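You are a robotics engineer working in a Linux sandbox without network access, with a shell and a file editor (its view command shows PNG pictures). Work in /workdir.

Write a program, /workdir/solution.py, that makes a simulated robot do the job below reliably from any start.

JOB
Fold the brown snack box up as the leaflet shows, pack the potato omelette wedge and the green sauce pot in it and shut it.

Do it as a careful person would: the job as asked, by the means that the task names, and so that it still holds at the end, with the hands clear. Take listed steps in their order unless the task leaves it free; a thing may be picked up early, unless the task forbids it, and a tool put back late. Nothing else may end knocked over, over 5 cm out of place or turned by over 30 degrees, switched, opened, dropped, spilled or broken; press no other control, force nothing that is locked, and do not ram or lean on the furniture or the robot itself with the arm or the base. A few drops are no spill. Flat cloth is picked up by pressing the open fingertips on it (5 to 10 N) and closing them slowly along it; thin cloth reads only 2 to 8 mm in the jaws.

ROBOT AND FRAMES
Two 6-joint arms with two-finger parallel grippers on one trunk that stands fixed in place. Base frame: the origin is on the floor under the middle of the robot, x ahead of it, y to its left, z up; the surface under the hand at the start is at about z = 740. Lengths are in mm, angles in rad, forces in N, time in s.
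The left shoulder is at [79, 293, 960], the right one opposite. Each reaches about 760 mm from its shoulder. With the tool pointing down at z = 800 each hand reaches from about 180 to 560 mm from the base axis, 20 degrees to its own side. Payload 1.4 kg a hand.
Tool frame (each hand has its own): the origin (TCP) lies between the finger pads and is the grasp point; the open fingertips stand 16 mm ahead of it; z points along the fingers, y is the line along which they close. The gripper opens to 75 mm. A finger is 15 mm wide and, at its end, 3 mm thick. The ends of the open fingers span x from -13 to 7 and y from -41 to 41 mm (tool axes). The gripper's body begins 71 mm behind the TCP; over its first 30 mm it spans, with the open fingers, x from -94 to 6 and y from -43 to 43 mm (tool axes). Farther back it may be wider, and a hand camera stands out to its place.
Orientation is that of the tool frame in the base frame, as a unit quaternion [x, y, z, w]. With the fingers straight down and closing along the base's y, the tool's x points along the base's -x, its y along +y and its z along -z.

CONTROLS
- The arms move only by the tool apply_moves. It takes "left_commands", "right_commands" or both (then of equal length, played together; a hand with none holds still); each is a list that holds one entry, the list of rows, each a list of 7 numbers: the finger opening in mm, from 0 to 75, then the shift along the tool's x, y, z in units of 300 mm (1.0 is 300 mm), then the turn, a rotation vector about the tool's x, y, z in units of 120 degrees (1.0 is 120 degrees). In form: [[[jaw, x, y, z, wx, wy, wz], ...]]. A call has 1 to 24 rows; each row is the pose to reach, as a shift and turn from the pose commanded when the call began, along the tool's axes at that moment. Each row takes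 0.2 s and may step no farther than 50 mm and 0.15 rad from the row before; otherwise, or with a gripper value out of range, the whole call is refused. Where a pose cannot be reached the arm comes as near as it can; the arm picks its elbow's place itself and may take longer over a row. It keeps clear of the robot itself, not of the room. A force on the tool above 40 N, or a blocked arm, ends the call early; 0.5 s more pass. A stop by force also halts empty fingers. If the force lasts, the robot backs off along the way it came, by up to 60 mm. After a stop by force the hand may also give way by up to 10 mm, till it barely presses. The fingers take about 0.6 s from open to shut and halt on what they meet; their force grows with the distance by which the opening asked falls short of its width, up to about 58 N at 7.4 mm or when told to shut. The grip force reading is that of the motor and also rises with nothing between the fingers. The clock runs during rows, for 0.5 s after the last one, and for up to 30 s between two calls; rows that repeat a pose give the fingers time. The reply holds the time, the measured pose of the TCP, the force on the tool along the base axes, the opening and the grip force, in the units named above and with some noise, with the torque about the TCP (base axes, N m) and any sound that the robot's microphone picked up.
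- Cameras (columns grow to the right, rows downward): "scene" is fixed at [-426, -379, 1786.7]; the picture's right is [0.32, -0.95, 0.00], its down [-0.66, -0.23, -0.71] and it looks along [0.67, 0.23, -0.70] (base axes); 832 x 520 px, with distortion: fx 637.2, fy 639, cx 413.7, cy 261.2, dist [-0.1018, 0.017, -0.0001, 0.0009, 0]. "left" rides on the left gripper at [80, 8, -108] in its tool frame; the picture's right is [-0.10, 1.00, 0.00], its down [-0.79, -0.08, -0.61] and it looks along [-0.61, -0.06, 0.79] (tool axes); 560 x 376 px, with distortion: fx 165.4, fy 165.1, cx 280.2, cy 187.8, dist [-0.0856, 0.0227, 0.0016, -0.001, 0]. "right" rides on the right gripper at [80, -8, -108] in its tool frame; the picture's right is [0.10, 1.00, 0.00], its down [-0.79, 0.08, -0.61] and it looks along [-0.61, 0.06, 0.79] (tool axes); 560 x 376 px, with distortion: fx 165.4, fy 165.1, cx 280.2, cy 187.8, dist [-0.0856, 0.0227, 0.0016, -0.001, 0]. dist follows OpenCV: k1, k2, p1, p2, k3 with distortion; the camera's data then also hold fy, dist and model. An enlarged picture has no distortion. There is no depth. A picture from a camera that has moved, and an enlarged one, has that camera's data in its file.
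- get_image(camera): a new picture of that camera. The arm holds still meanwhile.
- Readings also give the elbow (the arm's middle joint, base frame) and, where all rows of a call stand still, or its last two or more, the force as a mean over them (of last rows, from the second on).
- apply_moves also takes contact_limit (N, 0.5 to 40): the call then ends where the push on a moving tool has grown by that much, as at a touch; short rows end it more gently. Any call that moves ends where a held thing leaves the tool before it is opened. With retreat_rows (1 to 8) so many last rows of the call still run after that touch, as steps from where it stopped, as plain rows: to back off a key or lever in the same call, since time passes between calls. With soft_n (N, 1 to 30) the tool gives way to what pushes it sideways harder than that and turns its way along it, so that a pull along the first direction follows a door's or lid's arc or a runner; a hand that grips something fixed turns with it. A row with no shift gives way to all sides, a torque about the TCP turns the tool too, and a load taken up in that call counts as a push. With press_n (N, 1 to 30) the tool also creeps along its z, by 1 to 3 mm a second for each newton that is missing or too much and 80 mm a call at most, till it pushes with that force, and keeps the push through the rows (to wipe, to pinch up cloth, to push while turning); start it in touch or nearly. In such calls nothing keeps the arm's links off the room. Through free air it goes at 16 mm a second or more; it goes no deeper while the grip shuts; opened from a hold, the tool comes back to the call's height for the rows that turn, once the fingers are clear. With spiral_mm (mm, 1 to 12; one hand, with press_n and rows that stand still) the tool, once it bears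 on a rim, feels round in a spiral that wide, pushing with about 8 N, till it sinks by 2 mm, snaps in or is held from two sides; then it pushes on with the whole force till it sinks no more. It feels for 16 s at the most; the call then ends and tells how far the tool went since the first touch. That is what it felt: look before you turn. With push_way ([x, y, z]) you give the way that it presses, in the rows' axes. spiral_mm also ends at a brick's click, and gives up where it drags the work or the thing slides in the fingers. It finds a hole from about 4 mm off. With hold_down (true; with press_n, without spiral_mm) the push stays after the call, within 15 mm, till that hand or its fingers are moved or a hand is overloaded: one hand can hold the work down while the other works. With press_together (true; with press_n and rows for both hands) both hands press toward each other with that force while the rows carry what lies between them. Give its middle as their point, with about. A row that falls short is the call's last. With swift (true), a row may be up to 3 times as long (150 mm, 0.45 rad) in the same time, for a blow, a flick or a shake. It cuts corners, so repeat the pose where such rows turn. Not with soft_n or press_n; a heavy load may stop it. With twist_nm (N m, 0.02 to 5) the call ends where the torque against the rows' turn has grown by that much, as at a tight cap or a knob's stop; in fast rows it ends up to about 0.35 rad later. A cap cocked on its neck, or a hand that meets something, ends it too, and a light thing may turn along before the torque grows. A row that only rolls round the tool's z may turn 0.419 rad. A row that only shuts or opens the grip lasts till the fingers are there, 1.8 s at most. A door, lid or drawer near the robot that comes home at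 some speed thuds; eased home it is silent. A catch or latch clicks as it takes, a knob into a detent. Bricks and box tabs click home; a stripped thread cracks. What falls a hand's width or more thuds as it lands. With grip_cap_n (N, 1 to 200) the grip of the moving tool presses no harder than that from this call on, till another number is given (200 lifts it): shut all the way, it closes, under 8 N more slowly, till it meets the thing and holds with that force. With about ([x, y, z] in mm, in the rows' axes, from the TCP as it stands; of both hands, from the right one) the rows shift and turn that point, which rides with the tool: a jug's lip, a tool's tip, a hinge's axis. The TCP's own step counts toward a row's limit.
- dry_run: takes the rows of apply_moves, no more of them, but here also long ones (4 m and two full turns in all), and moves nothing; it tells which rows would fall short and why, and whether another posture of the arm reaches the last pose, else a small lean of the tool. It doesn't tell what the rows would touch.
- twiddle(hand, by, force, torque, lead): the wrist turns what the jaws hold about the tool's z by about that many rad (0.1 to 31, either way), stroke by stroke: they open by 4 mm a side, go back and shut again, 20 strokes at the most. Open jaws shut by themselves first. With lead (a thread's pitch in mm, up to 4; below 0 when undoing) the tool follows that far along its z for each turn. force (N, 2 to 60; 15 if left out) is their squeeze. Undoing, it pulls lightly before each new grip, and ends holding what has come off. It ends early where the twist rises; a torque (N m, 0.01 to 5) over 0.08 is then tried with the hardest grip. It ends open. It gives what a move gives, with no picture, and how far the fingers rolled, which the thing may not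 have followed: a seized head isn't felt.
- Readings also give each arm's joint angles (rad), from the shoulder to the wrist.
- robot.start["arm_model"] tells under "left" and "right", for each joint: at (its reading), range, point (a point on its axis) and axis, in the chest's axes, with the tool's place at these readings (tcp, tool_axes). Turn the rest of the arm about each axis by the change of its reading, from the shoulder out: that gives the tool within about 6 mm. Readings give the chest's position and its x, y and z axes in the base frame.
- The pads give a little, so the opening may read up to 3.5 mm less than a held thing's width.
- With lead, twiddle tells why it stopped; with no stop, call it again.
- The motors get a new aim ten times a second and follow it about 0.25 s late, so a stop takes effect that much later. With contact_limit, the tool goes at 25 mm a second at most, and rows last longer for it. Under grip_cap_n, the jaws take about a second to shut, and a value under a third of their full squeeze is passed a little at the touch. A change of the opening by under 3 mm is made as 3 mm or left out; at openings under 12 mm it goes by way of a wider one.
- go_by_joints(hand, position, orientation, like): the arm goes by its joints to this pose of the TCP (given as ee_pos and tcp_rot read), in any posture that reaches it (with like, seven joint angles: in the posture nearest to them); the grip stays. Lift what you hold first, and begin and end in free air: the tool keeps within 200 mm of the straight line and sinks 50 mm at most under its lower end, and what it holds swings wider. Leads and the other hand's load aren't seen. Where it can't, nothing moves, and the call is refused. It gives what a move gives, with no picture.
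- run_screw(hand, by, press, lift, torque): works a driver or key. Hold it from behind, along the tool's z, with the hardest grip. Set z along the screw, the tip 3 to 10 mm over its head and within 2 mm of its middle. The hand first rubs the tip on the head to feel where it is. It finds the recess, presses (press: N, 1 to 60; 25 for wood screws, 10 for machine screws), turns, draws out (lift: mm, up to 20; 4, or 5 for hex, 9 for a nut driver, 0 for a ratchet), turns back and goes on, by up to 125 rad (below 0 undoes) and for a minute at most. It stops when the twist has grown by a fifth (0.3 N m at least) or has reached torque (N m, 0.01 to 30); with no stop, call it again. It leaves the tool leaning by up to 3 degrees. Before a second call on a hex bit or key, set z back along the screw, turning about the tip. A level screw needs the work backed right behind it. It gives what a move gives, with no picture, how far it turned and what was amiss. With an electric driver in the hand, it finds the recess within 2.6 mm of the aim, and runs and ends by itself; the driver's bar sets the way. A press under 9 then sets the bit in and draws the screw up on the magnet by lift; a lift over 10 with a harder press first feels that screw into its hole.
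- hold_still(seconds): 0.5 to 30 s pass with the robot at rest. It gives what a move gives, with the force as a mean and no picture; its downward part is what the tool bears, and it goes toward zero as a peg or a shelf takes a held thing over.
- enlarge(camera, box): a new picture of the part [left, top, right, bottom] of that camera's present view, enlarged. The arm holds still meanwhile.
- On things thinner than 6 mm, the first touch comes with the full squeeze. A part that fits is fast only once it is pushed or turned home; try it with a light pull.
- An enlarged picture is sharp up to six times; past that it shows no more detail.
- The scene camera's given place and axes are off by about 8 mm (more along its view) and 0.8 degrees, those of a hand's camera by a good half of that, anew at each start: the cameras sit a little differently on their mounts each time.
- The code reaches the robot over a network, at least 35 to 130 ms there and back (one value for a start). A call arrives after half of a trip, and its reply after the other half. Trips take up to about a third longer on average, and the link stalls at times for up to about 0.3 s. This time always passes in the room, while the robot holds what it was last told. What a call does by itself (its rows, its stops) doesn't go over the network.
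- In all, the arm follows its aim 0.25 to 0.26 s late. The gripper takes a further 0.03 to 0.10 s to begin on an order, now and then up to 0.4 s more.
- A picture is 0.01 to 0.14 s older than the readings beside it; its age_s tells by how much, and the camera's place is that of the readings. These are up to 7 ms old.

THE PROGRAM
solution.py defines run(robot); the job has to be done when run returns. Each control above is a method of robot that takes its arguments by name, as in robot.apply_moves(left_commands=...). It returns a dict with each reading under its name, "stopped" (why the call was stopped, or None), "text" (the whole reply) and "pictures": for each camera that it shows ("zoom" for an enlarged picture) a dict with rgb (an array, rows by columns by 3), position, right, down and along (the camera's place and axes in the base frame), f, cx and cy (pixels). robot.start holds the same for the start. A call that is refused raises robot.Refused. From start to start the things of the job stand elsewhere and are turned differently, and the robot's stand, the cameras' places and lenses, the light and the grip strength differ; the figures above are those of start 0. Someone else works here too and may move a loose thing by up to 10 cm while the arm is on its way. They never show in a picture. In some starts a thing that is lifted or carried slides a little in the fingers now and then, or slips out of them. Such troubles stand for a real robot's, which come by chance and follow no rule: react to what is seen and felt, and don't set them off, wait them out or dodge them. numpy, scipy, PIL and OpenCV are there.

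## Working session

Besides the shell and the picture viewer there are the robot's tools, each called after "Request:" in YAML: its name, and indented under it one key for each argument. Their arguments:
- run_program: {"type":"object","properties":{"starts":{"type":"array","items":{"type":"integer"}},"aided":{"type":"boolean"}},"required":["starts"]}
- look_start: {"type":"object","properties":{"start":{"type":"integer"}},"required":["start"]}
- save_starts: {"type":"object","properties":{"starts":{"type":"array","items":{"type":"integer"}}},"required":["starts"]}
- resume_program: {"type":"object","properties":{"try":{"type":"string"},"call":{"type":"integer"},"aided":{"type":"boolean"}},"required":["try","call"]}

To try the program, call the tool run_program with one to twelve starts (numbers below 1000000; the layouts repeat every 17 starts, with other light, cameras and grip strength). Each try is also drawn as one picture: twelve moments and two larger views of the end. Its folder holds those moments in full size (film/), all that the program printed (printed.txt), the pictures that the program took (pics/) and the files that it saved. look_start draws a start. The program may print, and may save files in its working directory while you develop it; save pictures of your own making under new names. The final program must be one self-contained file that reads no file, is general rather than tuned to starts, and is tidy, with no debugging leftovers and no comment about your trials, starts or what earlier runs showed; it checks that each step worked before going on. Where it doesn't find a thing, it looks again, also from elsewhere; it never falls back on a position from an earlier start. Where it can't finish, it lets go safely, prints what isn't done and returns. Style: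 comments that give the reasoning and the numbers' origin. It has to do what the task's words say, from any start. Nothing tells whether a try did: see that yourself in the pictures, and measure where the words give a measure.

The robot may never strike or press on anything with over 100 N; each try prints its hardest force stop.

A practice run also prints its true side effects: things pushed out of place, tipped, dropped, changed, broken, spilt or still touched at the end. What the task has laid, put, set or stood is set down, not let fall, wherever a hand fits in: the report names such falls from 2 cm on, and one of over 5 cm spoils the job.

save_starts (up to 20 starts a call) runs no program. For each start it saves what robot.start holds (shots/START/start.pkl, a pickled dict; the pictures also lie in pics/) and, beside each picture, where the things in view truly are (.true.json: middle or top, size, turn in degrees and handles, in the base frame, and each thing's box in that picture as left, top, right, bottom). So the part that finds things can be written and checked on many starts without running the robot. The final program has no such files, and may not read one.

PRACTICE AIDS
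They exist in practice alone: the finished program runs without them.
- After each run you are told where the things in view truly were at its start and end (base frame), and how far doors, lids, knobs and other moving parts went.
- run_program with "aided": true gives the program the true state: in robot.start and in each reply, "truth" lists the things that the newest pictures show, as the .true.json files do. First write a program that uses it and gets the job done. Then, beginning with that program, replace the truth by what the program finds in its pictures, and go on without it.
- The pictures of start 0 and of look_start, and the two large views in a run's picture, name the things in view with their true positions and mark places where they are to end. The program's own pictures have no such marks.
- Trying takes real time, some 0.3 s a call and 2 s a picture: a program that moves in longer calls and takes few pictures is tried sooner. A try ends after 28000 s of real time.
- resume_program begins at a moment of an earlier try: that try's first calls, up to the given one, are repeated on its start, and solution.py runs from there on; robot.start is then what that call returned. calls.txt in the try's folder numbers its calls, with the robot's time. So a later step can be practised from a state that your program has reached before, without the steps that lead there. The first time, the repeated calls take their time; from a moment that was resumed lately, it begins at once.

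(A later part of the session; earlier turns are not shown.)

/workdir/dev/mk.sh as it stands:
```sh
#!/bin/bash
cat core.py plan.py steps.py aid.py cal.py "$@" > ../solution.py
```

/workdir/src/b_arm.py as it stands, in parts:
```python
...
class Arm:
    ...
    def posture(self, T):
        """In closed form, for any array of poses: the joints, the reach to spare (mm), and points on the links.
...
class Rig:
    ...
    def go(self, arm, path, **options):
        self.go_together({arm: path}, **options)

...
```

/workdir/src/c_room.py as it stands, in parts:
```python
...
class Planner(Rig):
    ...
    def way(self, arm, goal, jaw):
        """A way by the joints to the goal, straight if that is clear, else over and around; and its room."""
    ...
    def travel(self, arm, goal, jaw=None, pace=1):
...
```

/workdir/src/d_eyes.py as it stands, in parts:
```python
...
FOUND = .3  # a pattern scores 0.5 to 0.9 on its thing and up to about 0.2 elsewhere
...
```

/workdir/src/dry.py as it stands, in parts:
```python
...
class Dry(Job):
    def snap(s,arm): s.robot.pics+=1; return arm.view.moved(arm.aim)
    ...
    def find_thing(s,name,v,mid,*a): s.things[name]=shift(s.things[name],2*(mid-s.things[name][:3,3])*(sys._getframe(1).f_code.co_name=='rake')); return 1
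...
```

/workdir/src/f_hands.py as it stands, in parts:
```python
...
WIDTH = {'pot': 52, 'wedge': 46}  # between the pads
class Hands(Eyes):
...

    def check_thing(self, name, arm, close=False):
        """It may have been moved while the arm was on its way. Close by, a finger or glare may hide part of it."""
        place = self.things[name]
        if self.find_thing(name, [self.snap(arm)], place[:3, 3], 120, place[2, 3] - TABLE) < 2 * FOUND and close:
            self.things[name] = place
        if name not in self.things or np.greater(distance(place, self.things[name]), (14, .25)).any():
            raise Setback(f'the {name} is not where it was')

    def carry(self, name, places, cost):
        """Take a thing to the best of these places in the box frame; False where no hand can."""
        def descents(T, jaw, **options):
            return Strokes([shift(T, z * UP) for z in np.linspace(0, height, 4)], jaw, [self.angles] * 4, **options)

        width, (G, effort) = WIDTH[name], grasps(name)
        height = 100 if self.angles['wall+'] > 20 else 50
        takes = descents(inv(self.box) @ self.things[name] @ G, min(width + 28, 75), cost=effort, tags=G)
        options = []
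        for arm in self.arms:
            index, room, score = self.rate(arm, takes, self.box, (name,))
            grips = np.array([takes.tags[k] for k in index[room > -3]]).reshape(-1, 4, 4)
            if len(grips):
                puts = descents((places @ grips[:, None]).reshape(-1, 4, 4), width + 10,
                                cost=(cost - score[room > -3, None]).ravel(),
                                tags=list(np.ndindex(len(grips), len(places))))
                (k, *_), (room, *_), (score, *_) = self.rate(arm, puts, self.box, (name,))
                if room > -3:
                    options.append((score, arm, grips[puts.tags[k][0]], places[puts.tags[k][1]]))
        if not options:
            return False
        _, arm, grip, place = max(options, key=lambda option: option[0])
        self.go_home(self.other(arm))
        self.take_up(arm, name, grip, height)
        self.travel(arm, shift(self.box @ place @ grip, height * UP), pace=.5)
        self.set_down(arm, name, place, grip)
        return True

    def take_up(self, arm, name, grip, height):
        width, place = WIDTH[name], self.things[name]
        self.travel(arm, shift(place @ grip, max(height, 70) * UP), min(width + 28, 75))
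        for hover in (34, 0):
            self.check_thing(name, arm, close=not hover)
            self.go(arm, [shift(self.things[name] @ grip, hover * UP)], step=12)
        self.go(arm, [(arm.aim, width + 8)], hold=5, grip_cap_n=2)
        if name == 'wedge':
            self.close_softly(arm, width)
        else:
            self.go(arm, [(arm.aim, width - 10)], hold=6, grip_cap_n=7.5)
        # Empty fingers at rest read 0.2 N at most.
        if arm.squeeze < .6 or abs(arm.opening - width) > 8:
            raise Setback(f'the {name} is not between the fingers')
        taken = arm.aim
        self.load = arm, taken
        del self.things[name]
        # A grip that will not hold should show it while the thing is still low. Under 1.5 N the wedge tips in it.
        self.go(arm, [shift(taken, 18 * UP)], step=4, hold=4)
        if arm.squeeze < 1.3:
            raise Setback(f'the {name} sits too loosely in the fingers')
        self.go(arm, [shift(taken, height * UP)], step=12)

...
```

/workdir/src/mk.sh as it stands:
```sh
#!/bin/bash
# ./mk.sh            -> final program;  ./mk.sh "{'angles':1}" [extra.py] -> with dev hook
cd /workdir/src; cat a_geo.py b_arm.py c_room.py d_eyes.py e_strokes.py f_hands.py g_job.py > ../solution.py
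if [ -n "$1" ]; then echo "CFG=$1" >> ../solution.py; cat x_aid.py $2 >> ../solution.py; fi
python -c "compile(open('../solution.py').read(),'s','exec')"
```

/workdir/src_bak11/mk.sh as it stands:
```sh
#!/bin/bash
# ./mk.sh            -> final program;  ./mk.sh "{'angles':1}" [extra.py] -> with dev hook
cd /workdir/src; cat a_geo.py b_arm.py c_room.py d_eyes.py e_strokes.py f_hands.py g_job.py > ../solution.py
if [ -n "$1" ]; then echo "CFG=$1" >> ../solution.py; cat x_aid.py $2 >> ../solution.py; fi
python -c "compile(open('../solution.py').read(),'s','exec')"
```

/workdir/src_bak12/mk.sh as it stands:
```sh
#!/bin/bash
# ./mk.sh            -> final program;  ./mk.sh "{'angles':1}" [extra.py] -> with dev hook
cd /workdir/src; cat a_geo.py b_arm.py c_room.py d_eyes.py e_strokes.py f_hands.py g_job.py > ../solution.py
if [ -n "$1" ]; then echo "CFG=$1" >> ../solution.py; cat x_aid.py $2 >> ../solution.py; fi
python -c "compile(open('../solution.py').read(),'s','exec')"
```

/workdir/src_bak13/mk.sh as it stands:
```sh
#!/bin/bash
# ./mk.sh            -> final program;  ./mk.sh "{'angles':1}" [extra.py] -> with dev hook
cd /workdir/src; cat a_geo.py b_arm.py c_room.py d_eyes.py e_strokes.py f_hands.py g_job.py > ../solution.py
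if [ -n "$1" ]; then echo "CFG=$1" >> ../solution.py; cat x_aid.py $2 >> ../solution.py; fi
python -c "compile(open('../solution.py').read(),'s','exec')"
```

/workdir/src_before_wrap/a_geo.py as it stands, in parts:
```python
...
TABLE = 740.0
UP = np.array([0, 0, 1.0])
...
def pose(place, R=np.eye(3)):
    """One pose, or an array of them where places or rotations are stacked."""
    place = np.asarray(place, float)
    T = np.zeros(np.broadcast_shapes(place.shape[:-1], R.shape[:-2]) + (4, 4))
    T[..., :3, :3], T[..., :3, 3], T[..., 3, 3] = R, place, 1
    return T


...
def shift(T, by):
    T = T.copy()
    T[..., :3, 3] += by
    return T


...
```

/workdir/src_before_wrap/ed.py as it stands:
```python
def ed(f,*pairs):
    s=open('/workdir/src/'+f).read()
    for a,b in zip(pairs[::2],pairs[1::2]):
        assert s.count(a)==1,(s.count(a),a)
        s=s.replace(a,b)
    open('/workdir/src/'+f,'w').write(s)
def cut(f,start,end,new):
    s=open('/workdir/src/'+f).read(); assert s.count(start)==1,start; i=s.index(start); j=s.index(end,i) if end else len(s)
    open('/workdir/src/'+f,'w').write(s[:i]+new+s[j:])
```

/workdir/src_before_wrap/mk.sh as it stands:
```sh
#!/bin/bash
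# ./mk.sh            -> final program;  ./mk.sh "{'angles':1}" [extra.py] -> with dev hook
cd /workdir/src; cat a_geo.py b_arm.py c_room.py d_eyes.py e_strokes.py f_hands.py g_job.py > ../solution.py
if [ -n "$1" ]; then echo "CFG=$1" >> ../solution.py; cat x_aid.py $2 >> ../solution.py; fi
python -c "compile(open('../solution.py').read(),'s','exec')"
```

```bash
cd /workdir/src; grep -n "def grasps" -A48 e_strokes.py; grep -n "def rakes" -A30 e_strokes.py; grep -n "def find_thing" -A42 d_eyes.py; cat dry.py
```

```text
328:def grasps(name):
329-    """Hand poses in a thing's frame, with the fingertips 4 mm above its underside; and the cost of each.
330-
331-    Between its converging sides the wedge would be squeezed out like a pip. So one pad lies on a side and
332-    the other on the opposite corner: both then push along one line.
333-    """
334-    lines = [(np.zeros(3), roll, 0) for roll in range(0, 360, 15)]
335-    if name == 'wedge':
336-        lines = [(FOOTPRINT[name][side] + turn(z=19 * side + skew) @ [0, 23 * side, 0], 19 * side + skew + roll,
337-                  abs(skew)) for side in (1, -1) for roll in (0, 180) for skew in (0, 7, -7)]
338-    poses, costs = [], []
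339-    for middle, roll, cost in lines:
340-        # The pads' middle, 3 mm off the tool's axis, crosses that line just under the top, so that
341-        # leaning fingers reach well past it.
342-        R = level([roll], (0, 15, 28, 36, 44, 50))
343-        spot = middle + (HEIGHT[name] - 3) * UP + 3 * R[:, :, 0]
344-        poses.append(pose(spot - R[:, :, 2] * ((spot[:, 2] - 4 - lowest(R)) / R[:, 2, 2])[:, None], R))
345-        costs.append(cost + .05 * lean(R))
346-    return np.concatenate(poses), np.concatenate(costs)
347-
348-
349-def rakes(name, place, way, angles):
350-    """Shut fingertips dip 7 mm behind a thing and draw it along; with the camera to one side they reach farthest."""
351-    line = place[:3, 3] - np.outer(np.arange(60), unit(way))
352-    depth = footprint_distance(name, place, line)
353-    edge, leans = np.argmax(depth > 0), np.array([25, 36, 46, 52, 57, 61] * 2)
354-    outward = turn(z=math.degrees(math.atan2(-way[1], -way[0])))
355-    R = np.array([outward @ turn(y=-a) @ pointing(90 if k < 6 else -90) for k, a in enumerate(leans)])
356-    T = above(line[edge] - np.outer(7 * np.tan(np.radians(leans)) + 3, unit(way)), R, HEIGHT[name] - 7)
357-    # A side that is met at a slant lets the thing slip away sideways.
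358-    slant = 1 - (depth[edge + 5] - depth[edge]) / 5
359-    return Strokes([shift(T, 50 * UP), T, shift(T, way), shift(T, way + 50 * UP)], 0, [angles] * 4,
360-                   cost=.1 * leans + 40 * slant)
349:def rakes(name, place, way, angles):
350-    """Shut fingertips dip 7 mm behind a thing and draw it along; with the camera to one side they reach farthest."""
351-    line = place[:3, 3] - np.outer(np.arange(60), unit(way))
352-    depth = footprint_distance(name, place, line)
353-    edge, leans = np.argmax(depth > 0), np.array([25, 36, 46, 52, 57, 61] * 2)
354-    outward = turn(z=math.degrees(math.atan2(-way[1], -way[0])))
355-    R = np.array([outward @ turn(y=-a) @ pointing(90 if k < 6 else -90) for k, a in enumerate(leans)])
356-    T = above(line[edge] - np.outer(7 * np.tan(np.radians(leans)) + 3, unit(way)), R, HEIGHT[name] - 7)
357-    # A side that is met at a slant lets the thing slip away sideways.
358-    slant = 1 - (depth[edge + 5] - depth[edge]) / 5
359-    return Strokes([shift(T, 50 * UP), T, shift(T, way), shift(T, way + 50 * UP)], 0, [angles] * 4,
360-                   cost=.1 * leans + 40 * slant)
376:    def find_thing(self, name, views, middle, reach, base=0):
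377-        """Look for the pot by its green label or for the wedge; base is the height that it stands on."""
378-        gauge, yaws, size = {'pot': (by_colour(like_pot), [0], .8),
379-                             'wedge': (self.wedge_gauge, range(0, 360, 3), .95)}[name]
380-        cell = 4 if reach > 150 else 1.5
381-        pattern = outline_pattern([FOOTPRINT[name] * size], base + HEIGHT[name], 8, cell)
382-        place, score = match(views, gauge, pattern, middle, reach, cell, yaws)
383-        self.things.pop(name, None)
384-        if score > FOUND:
385-            self.things[name] = shift(place, base * UP)
386-        return score
387-
388-    def follow(self, views, shifted=1):
389-        """Fit the box to new pictures; if its edges are not where they were, search around for it."""
390-        views = sorted(views, key=lambda view: -len(silhouette(view, self.box, self.angles)[0]))
391-        self.doubt(BOX_PART, np.multiply([2, 2, .5], shifted))
392-        before = self.state(), self.spread
393-        agree, sought = np.sum([self.fit(view) for view in views], 0)
394-        if agree < .75 * sought:
395-            first = self.state(), self.spread
396-            self.set_state(before[0])
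397-            self.spread = before[1].copy()
398-            self.doubt(BOX_PART, [15, 15, 5])
399-            x, y, yaw = flat(self.box)
400-            yaws = yaw + np.arange(-40, 41, 5)
401-            self.box, _ = match(views, by_colour(like_card), box_pattern(self.angles), (x, y), 130, 8, yaws)
402-            second = np.sum([self.fit(view, (22, 14, 8, 4, 3)) for view in views], 0)
403-            if second[0] > max(1.15 * agree + 5, .5 * second[1]):
404-                return second
405-            # A fit that most edges gainsay would only spoil what is known of the arms.
406-            x, self.spread = first if agree > .35 * sought else before
407-            self.set_state(x)
408-        return agree, sought
409-
410-    def scan(self, views, ranges):
411-        """Try creases at all angles in their ranges, and keep those whose outline is best borne out."""
412-        def support(guess):
413-            total = 0
414-            for view in views:
415-                _, _, pixels, normals = silhouette(view, self.box, {**self.angles, **guess})
416-                if len(pixels):
417-                    offsets, found = find_edges(view, pixels, normals, 5)
418-                    total += (found * 1.6 / (1 + (offsets / 3) ** 2) - .6).sum()
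# offline: the whole job on a kinematic stand-in, with every step assumed to work
import sys,time,pickle,traceback
for f in ('a_geo','b_arm','c_room','d_eyes','e_strokes','f_hands','g_job'): exec(compile(open(f+'.py').read(),f+'.py','exec'))
from scipy.spatial.transform import Rotation
np.set_printoptions(precision=1,suppress=True,linewidth=200)
LAY=pickle.load(open('lay40.pkl','rb')); VERB=int(__import__('os').environ.get('V',0))
class Fake:
    def __init__(s,k):
        s.start=pickle.load(open(f'../shots/{k}/start.pkl','rb')); s.o=dict(s.start,text=''); s.a={h:Arm(h,s.start) for h in HANDS}; s.n=0; s.t=0; s.pics=0
    def apply_moves(s,**kw):
        s.n+=1; s.o=dict(s.o,stopped=None,text='heard click click'); s.t+=.6+.2*len(kw.get('left_commands',kw.get('right_commands'))[0])
        for h in HANDS:
            if h+'_commands' in kw:
                r=kw[h+'_commands'][0][-1]; a=s.g.arms[h=='right']; T=a.nominal(a.q_aim)[0]@inv(TIP)
                s.o[h+'_ee_pos']=T[:3,3].tolist(); s.o[h+'_tcp_rot']=Rotation.from_matrix(T[:3,:3]).as_quat().tolist()
                if 'grip_cap_n' in kw: s.w={7.5:52,4:6,25:6,15:2,30:2}.get(kw['grip_cap_n'],0),h
                s.o[h+'_gripper_force']=3; s.o[h+'_opening']=max(r[0],s.w[0] if s.w[1]==h else 0)-8*(kw.get('grip_cap_n')==2); s.o[h+'_joint angles']=np.insert(a.q_aim,2,0).tolist()
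        return s.o
    w=0,''
    class Refused(Exception): pass
    def go_by_joints(s,**k): return s.o
    def hold_still(s,seconds): s.t+=seconds; return s.o
class Stuck(Exception): pass
class Dry(Job):
    def snap(s,arm): s.robot.pics+=1; return arm.view.moved(arm.aim)
    def follow(s,*a): return 1,1
    def measure(s,views,ranges):
        s.mm(views,ranges); return 1,1
    def mm(s,views,ranges):
        K=sum(s.telling(v,list(ranges)) for v in views)+np.eye(len(ranges))/64
        if VERB or np.diag(np.linalg.inv(K)).max()>9: print('  view',list(ranges),len(views),np.sqrt(np.diag(np.linalg.inv(K))).round(2).tolist())
    def prepare(s):
        for arm in sorted(s.arms,key=lambda arm:-arm.side*arm.aim[1,3]): s.travel(arm,s.raised(arm,arm.q[0]),75); s.go_home(arm)
        s.__dict__.update(pickle.loads(pickle.dumps(LAY[s.k]))); s.log=[]; s.prepared=True; t=time.time(); s.choose_first_wall(); s.log.append(f'({time.time()-t:.0f}s)')
        for a in s.arms: a.view=View(s.robot.start['pictures'][a.name],Arm(a.name,s.robot.start),a); a.view.arm=a
    def recover(s):
        if not s.log[-1].startswith('rake'): raise Stuck('setback')
        s.set_back=False
    def rake(s,name): s.log.append('rake'+name[0]); super().rake(name)
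    def find_thing(s,name,v,mid,*a): s.things[name]=shift(s.things[name],2*(mid-s.things[name][:3,3])*(sys._getframe(1).f_code.co_name=='rake')); return 1
    def close_softly(s,arm,w): s.go(arm,[(arm.aim,w)])
    def tow(s,*a): super().tow(*a); s.log.append('t')
    def drag(s,goal): super().drag(goal); s.log.append('D'+str(flat(s.box).round().astype(int).tolist()).replace(' ',''))
    def park(s,name,b): super().park(name,b); s.log.append(f'P{name[0]}'+str(flat(s.things[name])[:2].round().astype(int).tolist()).replace(' ',''))
    def arrange(s,*d):
        t=time.time(); p=super().arrange(*d); f=sys._getframe(1); s.log.append(f"{f.f_code.co_name.replace('fold_','')}{f.f_locals.get('name','')[-2:]}:{p.arm.name[0].upper()}{p.room:.0f}"+(f'({time.time()-t:.0f}s)' if time.time()-t>6 else '')); return p
    def take_up(s,arm,name,grip,h): s.log.append(f'{name}:{arm.name[0].upper()}{lean(grip):.0f}'); super().take_up(arm,name,grip,h)
def agreement(v,e,grid): return np.where(grid[...,0]*(1 if abs(G.edge[0][1])>.3 else 0)+grid[...,1]>(940 if abs(G.edge[0][1])>.3 else 330),1,-1).astype('f4')
if __name__=='__main__':
  for k in sys.argv[1:]:
    t=time.time(); r=Fake(int(k)); G=r.g=Dry(r); G.k=int(k)
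    try: G.work(); end=G.not_done() or 'OK'
    except Stuck as e: end='STUCK '+str(e)
    except Exception: end='ERR '+repr(sys.exc_info()[1])[:80]+str([(f.name,f.lineno) for f in traceback.extract_tb(sys.exc_info()[2])[-2:]])
    print(k,end,flat(LAY[G.k]['box']).round(),'calls',r.n,'pics',r.pics,'sim',round(r.t),'cpu',round(time.time()-t),'\n   ',*G.log,flush=True)
```

```bash
cd /workdir/src
python - <<'E'
from ed import *
ed('f_hands.py','''    def check_thing(self, name, arm, close=False):
        """It may have been moved while the arm was on its way. Close by, a finger or glare may hide part of it."""
        place = self.things[name]
        if self.find_thing(name, [self.snap(arm)], place[:3, 3], 120, place[2, 3] - TABLE) < 2 * FOUND and close:
            self.things[name] = place
        if name''','''    def check_thing(self, name, arm, farther=None):
        """It may have been moved while the arm was on its way.

        Close by, a finger or glare may hide part of it; so a doubtful look is repeated from the farther pose.
        """
        place = self.things[name]
        score = self.find_thing(name, [self.snap(arm)], place[:3, 3], 120, place[2, 3] - TABLE)
        if score < 2 * FOUND and farther is not None:
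            self.things[name] = place
            self.go(arm, [farther], step=15)
            return self.check_thing(name, arm)
        if name''',
'''        width, place = WIDTH[name], self.things[name]
        self.travel(arm, shift(place @ grip, max(height, 70) * UP), min(width + 28, 75))
        for hover in (34, 0):
            self.check_thing(name, arm, close=not hover)
''','''        width, over = WIDTH[name], shift(self.things[name] @ grip, max(height, 70) * UP)
        self.travel(arm, over, min(width + 28, 75))
        for hover, farther in ((34, None), (0, over)):
            self.check_thing(name, arm, farther)
''',
'''            grips = np.array([takes.tags[k] for k in index[room > -3]]).reshape(-1, 4, 4)
            if len(grips):
                puts = descents((places @ grips[:, None]).reshape(-1, 4, 4), width + 10,
                                cost=(cost - score[room > -3, None]).ravel(),
''','''            # An arm at full stretch sags and jerks too much for a grip of a few newtons.
            good = (room > -3) & (arm.posture(self.box @ takes.T[index])[1].min(1) > 3)
            grips = np.array([takes.tags[k] for k in index[good]]).reshape(-1, 4, 4)
            if len(grips):
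                puts = descents((places @ grips[:, None]).reshape(-1, 4, 4), width + 10,
                                cost=(cost - score[good, None]).ravel(),
''')
E
cat x_aid.py; export OMP_NUM_THREADS=1; (timeout 550 python dry.py 0 5 > /tmp/d1.txt 2>&1 &) ; timeout 550 python dry.py 6 10 > /tmp/d2.txt 2>&1; sleep 20; cat /tmp/d1.txt /tmp/d2.txt
```

```text
# ---- dev hook
import pickle,sys,time,traceback,base64,os
np.set_printoptions(precision=1,suppress=True,linewidth=200)
SHORT={'right ear':'ear-','left ear':'ear+','right side wall':'wall-','left side wall':'wall+','front wall':'front','wall top':'top','inner wall':'inner','back wall':'back','lid':'lid','lid flap':'flap'}
LOG=open('log.txt','w'); REC=[]; CFG=globals().get('CFG',{})
def log(*a): print(*a,file=LOG,flush=True)
def fa(A): return ' '.join(f'{n}={A[n]:.0f}' for n in CREASES if n in A and abs(A[n])>.6)
class Spy:
    def __init__(s,r): s.r=r; s.start=r.start; s.Refused=r.Refused; s.n=0; s.T={}; s.A={}; s.t=0; s.see(r.start)
    def see(s,o):
        s.t=o.get('time',s.t); T={t['name'].replace('brown snack box ','').replace('brown snack ',''):t for t in o.get('truth',[])}; s.T.update(T)
        s.A.update({SHORT[n]:t['now'] for n,t in T.items() if n in SHORT and 'now' in t}); s.last=o
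    def __getattr__(s,k):
        def f(**kw):
            s.n+=1; o=getattr(s.r,k)(**kw); s.see(o); h=[l for l in o['text'].split('\n') if 'heard' in l]
            if o.get('stopped') or h: log('   !',s.n,o.get('stopped'),*h)
            if 'out of reach' in o['text']: log('   !',s.n,*[l for l in o['text'].split('\n') if 'out of reach' in l])
            return o
        return f
    told={}
    def news(s):
        d={n:a for n,a in s.A.items() if abs(a-s.told.get(n,0))>.9}; s.told={**s.told,**d}; return ' '.join(f'{n}={a:.0f}' for n,a in d.items())
    def tbox(s):
        b=s.T.get('box'); return f"[{b['centre'][0]:.0f} {b['centre'][1]:.0f} {(b['yaw']+360)%360-180:.0f} t{b.get('tilt',0):.0f}]" if b else ''
def pack_view(v):
    d=dict(v.__dict__); d['arm']=v.arm.name; d.pop('colours'); return d
def pack_arm(a): return dict(a.__dict__,view=None)
_Job=Job
class Job(_Job):
    def snap(s,arm):
        v=super().snap(arm); v.png=cv2.imencode('.png',s.robot.last['pictures'][arm.name]['rgb'])[1]; v.n=s.robot.n; return v
    def go_together(s,paths,**k):
        super().go_together(paths,**k); f=sys._getframe(1)
        while f.f_code.co_name in('go','move'): f=f.f_back
        if f.f_code.co_name!='travel' and s.box is not None:
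            for a in paths: log(f'    {s.robot.n} {f.f_code.co_name}',a.name[0],s.tips_in_box(a).round(),'err',((a.tips()-a.aim)[:3,3]@s.box[:3,:3]).round(),f'jaw {a.opening:.1f}/{a.squeeze:.1f} |' if a.squeeze>.3 else f'jaw {a.opening:.0f} |',s.robot.news(),s.robot.tbox())
    ranges=None
    def measure(s,views,ranges):
        s.ranges=ranges; s.before=s.state(),s.spread.copy(); r=super().measure(views,ranges); s.ranges=None; return r
    def follow(s,views,*a):
        x,P=s.before if s.ranges is not None else(s.state(),s.spread.copy()); r=super().follow(views,*a); A=s.robot.A
        REC.append(dict(n=s.robot.n,step=s.title,ranges=s.ranges,args=a,x=x,P=P,views=[pack_view(v) for v in views],A=dict(A),T=pickle.loads(pickle.dumps(s.robot.T)),after=s.state(),card=[a.card for a in s.arms],things=dict(s.things),r=r))
        bad={n:f'{s.angles[n]:.0f}/{A[n]:.0f}' for n in A if abs(s.angles[n]-A[n])>4}
        log(f'  {s.robot.n} see',list(s.ranges or[]),len(views),'%d/%d'%tuple(r),flat(s.box),s.robot.tbox(),bad or'',''if A else fa(s.angles))
        if CFG.get('angles'): s.angles={**s.angles,**A}
        return r
    def find_thing(s,name,views,*a):
        r=super().find_thing(name,views,*a); t=[t for n,t in s.robot.T.items() if name in n.split()]
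        REC.append(dict(n=s.robot.n,thing=name,args=a,x=s.state(),views=[pack_view(v) for v in views] if len(views)<3 else[],T=t,card=[a.card for a in s.arms],r=r))
        log(f'  {s.robot.n} {name} {r:.2f}',flat(s.things[name]) if name in s.things else None,*[(np.round(q['centre']),round(q['yaw'])) for q in t]); return r
    title='prepare'
    def next_step(s):
        r=super().next_step(); s.title=r and ' '.join([r[0].__name__,*r[1:]]); log(f'== {s.robot.n} t{s.robot.t:.0f}',s.title,'|',fa(s.angles),'| true',fa(s.robot.A)); s.steps.append(s.title)
        d={k:v for k,v in s.__dict__.items() if k not in('robot','overview','arms')}; d['arms']=[pack_arm(a) for a in s.arms]; d['overview']=[pack_view(v) for v in s.overview]
        pickle.dump(d,open(f'state{s.robot.n}.pkl','wb'))
        if s.title and s.title.startswith(CFG.get('stop','#')): return None
        return r
    def arrange(s,*d):
        t=time.process_time(); p=super().arrange(*d); log(f'  plan {p.arm.name} room {p.room:.0f} cpu {time.process_time()-t:.0f}',*[f'z{P[1,:3,2]}x{P[1,:3,0]}' for P in p.paths]); return p
    def recover(s): log('  RECOVER'); s.steps.append('!'); super().recover()
def unpack_view(d,arms):
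    v=View.__new__(View); v.__dict__.update(d); v.arm=arms[d['arm']=='right']; v.colours=colours_of(cv2.imdecode(d['png'],1)); return v
def finish(job):
    job.work()
    for _ in range(3):
        with contextlib.suppress(Setback):
            job.hands_off()
            break
    print('Not done: ' + ', '.join(job.not_done()) if job.not_done() else 'Done.')
def run(robot):
    r=Spy(robot)
    if 'state' in CFG:
        if not isinstance(CFG['state'],str): CFG['state']=min(['/workdir/runs/%s/state%d.pkl'%x for x in CFG['state']],key=lambda p:sum(norm(a['q']-np.array(robot.start[a['name']+'_joint angles'])[JOINTS]) for a in pickle.load(open(p,'rb'))['arms']))
        d=pickle.load(open(CFG['state'],'rb')); job=Job.__new__(Job); arms=[Arm.__new__(Arm) for _ in HANDS]
        for a,x in zip(arms,d['arms']): a.__dict__.update({'squeeze':0,**x})
        job.__dict__.update({**dict(pressed_home=False,variety=0,missed=[],walls=['wall+','wall-'],prepared=True,set_back=False,unsure={},tries=collections.Counter()),**d},robot=r,arms=arms,overview=[unpack_view(v,arms) for v in d['overview']]); [setattr(v.arm,'view',v) for v in job.overview]; r.n=int(CFG['state'].split('state')[-1][:-4]); r.A=dict(job.angles) if r.T else{}
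    else: job=Job(r)
    job.steps=[]
    try: finish(job)
    except Exception: log(traceback.format_exc()); print(traceback.format_exc()[-500:])
    finally:
        pickle.dump(([pack_arm(a) for a in job.arms],REC),open('rec.pkl','wb'))
        print(f't{r.t:.0f} n{r.n}',','.join(str(t).replace('fold_ear','').replace('fold','F').replace('lift','L').replace(' ','') for t in job.steps))
pack wedge: the wedge had to be drawn nearer first
0 OK [400. -16. -41.] calls 260 pics 73 sim 731 cpu 17 
    (0s) pot:L15 Pp[580,232] liftl+:R15 foldl+:R18 lifter:L14 t D[394,-63,-32] liftl-:R15 foldl-:L16 earr+:L17 earr-:L17 t D[319,-63,-32] front:L8 t D[394,-63,-20] liftap:R15 foldap:R20 t D[369,-33,-20] raise_lid:L8 pot:L28 rakew wedge:L36 lower_lid:L26 tuck_flap:L42 press_lid:R24
5 OK [ 437. -143.  -75.] calls 253 pics 69 sim 720 cpu 15 
    (0s) liftl-:R15 foldl-:L16 t D[394,-63,-32] lifter:L14 liftl+:R15 foldl+:R15 earr+:L17 earr-:L17 t D[319,-123,-32] front:L8 t D[394,-63,-20] liftap:R15 foldap:R19 raise_lid:L8 pot:L36 wedge:R50 Pw[544,136] wedge:L28 lower_lid:L32 tuck_flap:L48 press_lid:R24
  view ['wall-', 'ear-'] 2 [0.48, 4.07]
pack wedge: the wedge had to be drawn nearer first
6 OK [ 429. -130.  -12.] calls 257 pics 71 sim 743 cpu 17 
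    (0s) D[394,-123,-12] liftl+:R13 foldl+:R22 lifter:R9 t D[419,-93,-20] liftl-:R15 foldl-:L19 earr+:L17 earr-:L17 t D[319,-122,-32] front:L7 t D[394,-63,-20] liftap:R15 foldap:R17 raise_lid:L8 pot:R50 rakew wedge:L44 lower_lid:L32 tuck_flap:L48 press_lid:R24
10 OK [ 412. -144.  -29.] calls 253 pics 69 sim 724 cpu 18 
    (0s) liftl+:R15 foldl+:R18 lifter:R14 pot:L0 Pp[532,208] t D[394,-63,-32] liftl-:R15 foldl-:L16 earr+:L17 earr-:L17 t D[319,-63,-32] front:L8 t D[394,-63,-20] liftap:R15 foldap:R17 raise_lid:L8 pot:L0 wedge:L50 lower_lid:L32 tuck_flap:L48 press_lid:R24
```

```bash
cd /workdir/src; ./mk.sh "{}"
```

```text
(no output)
```

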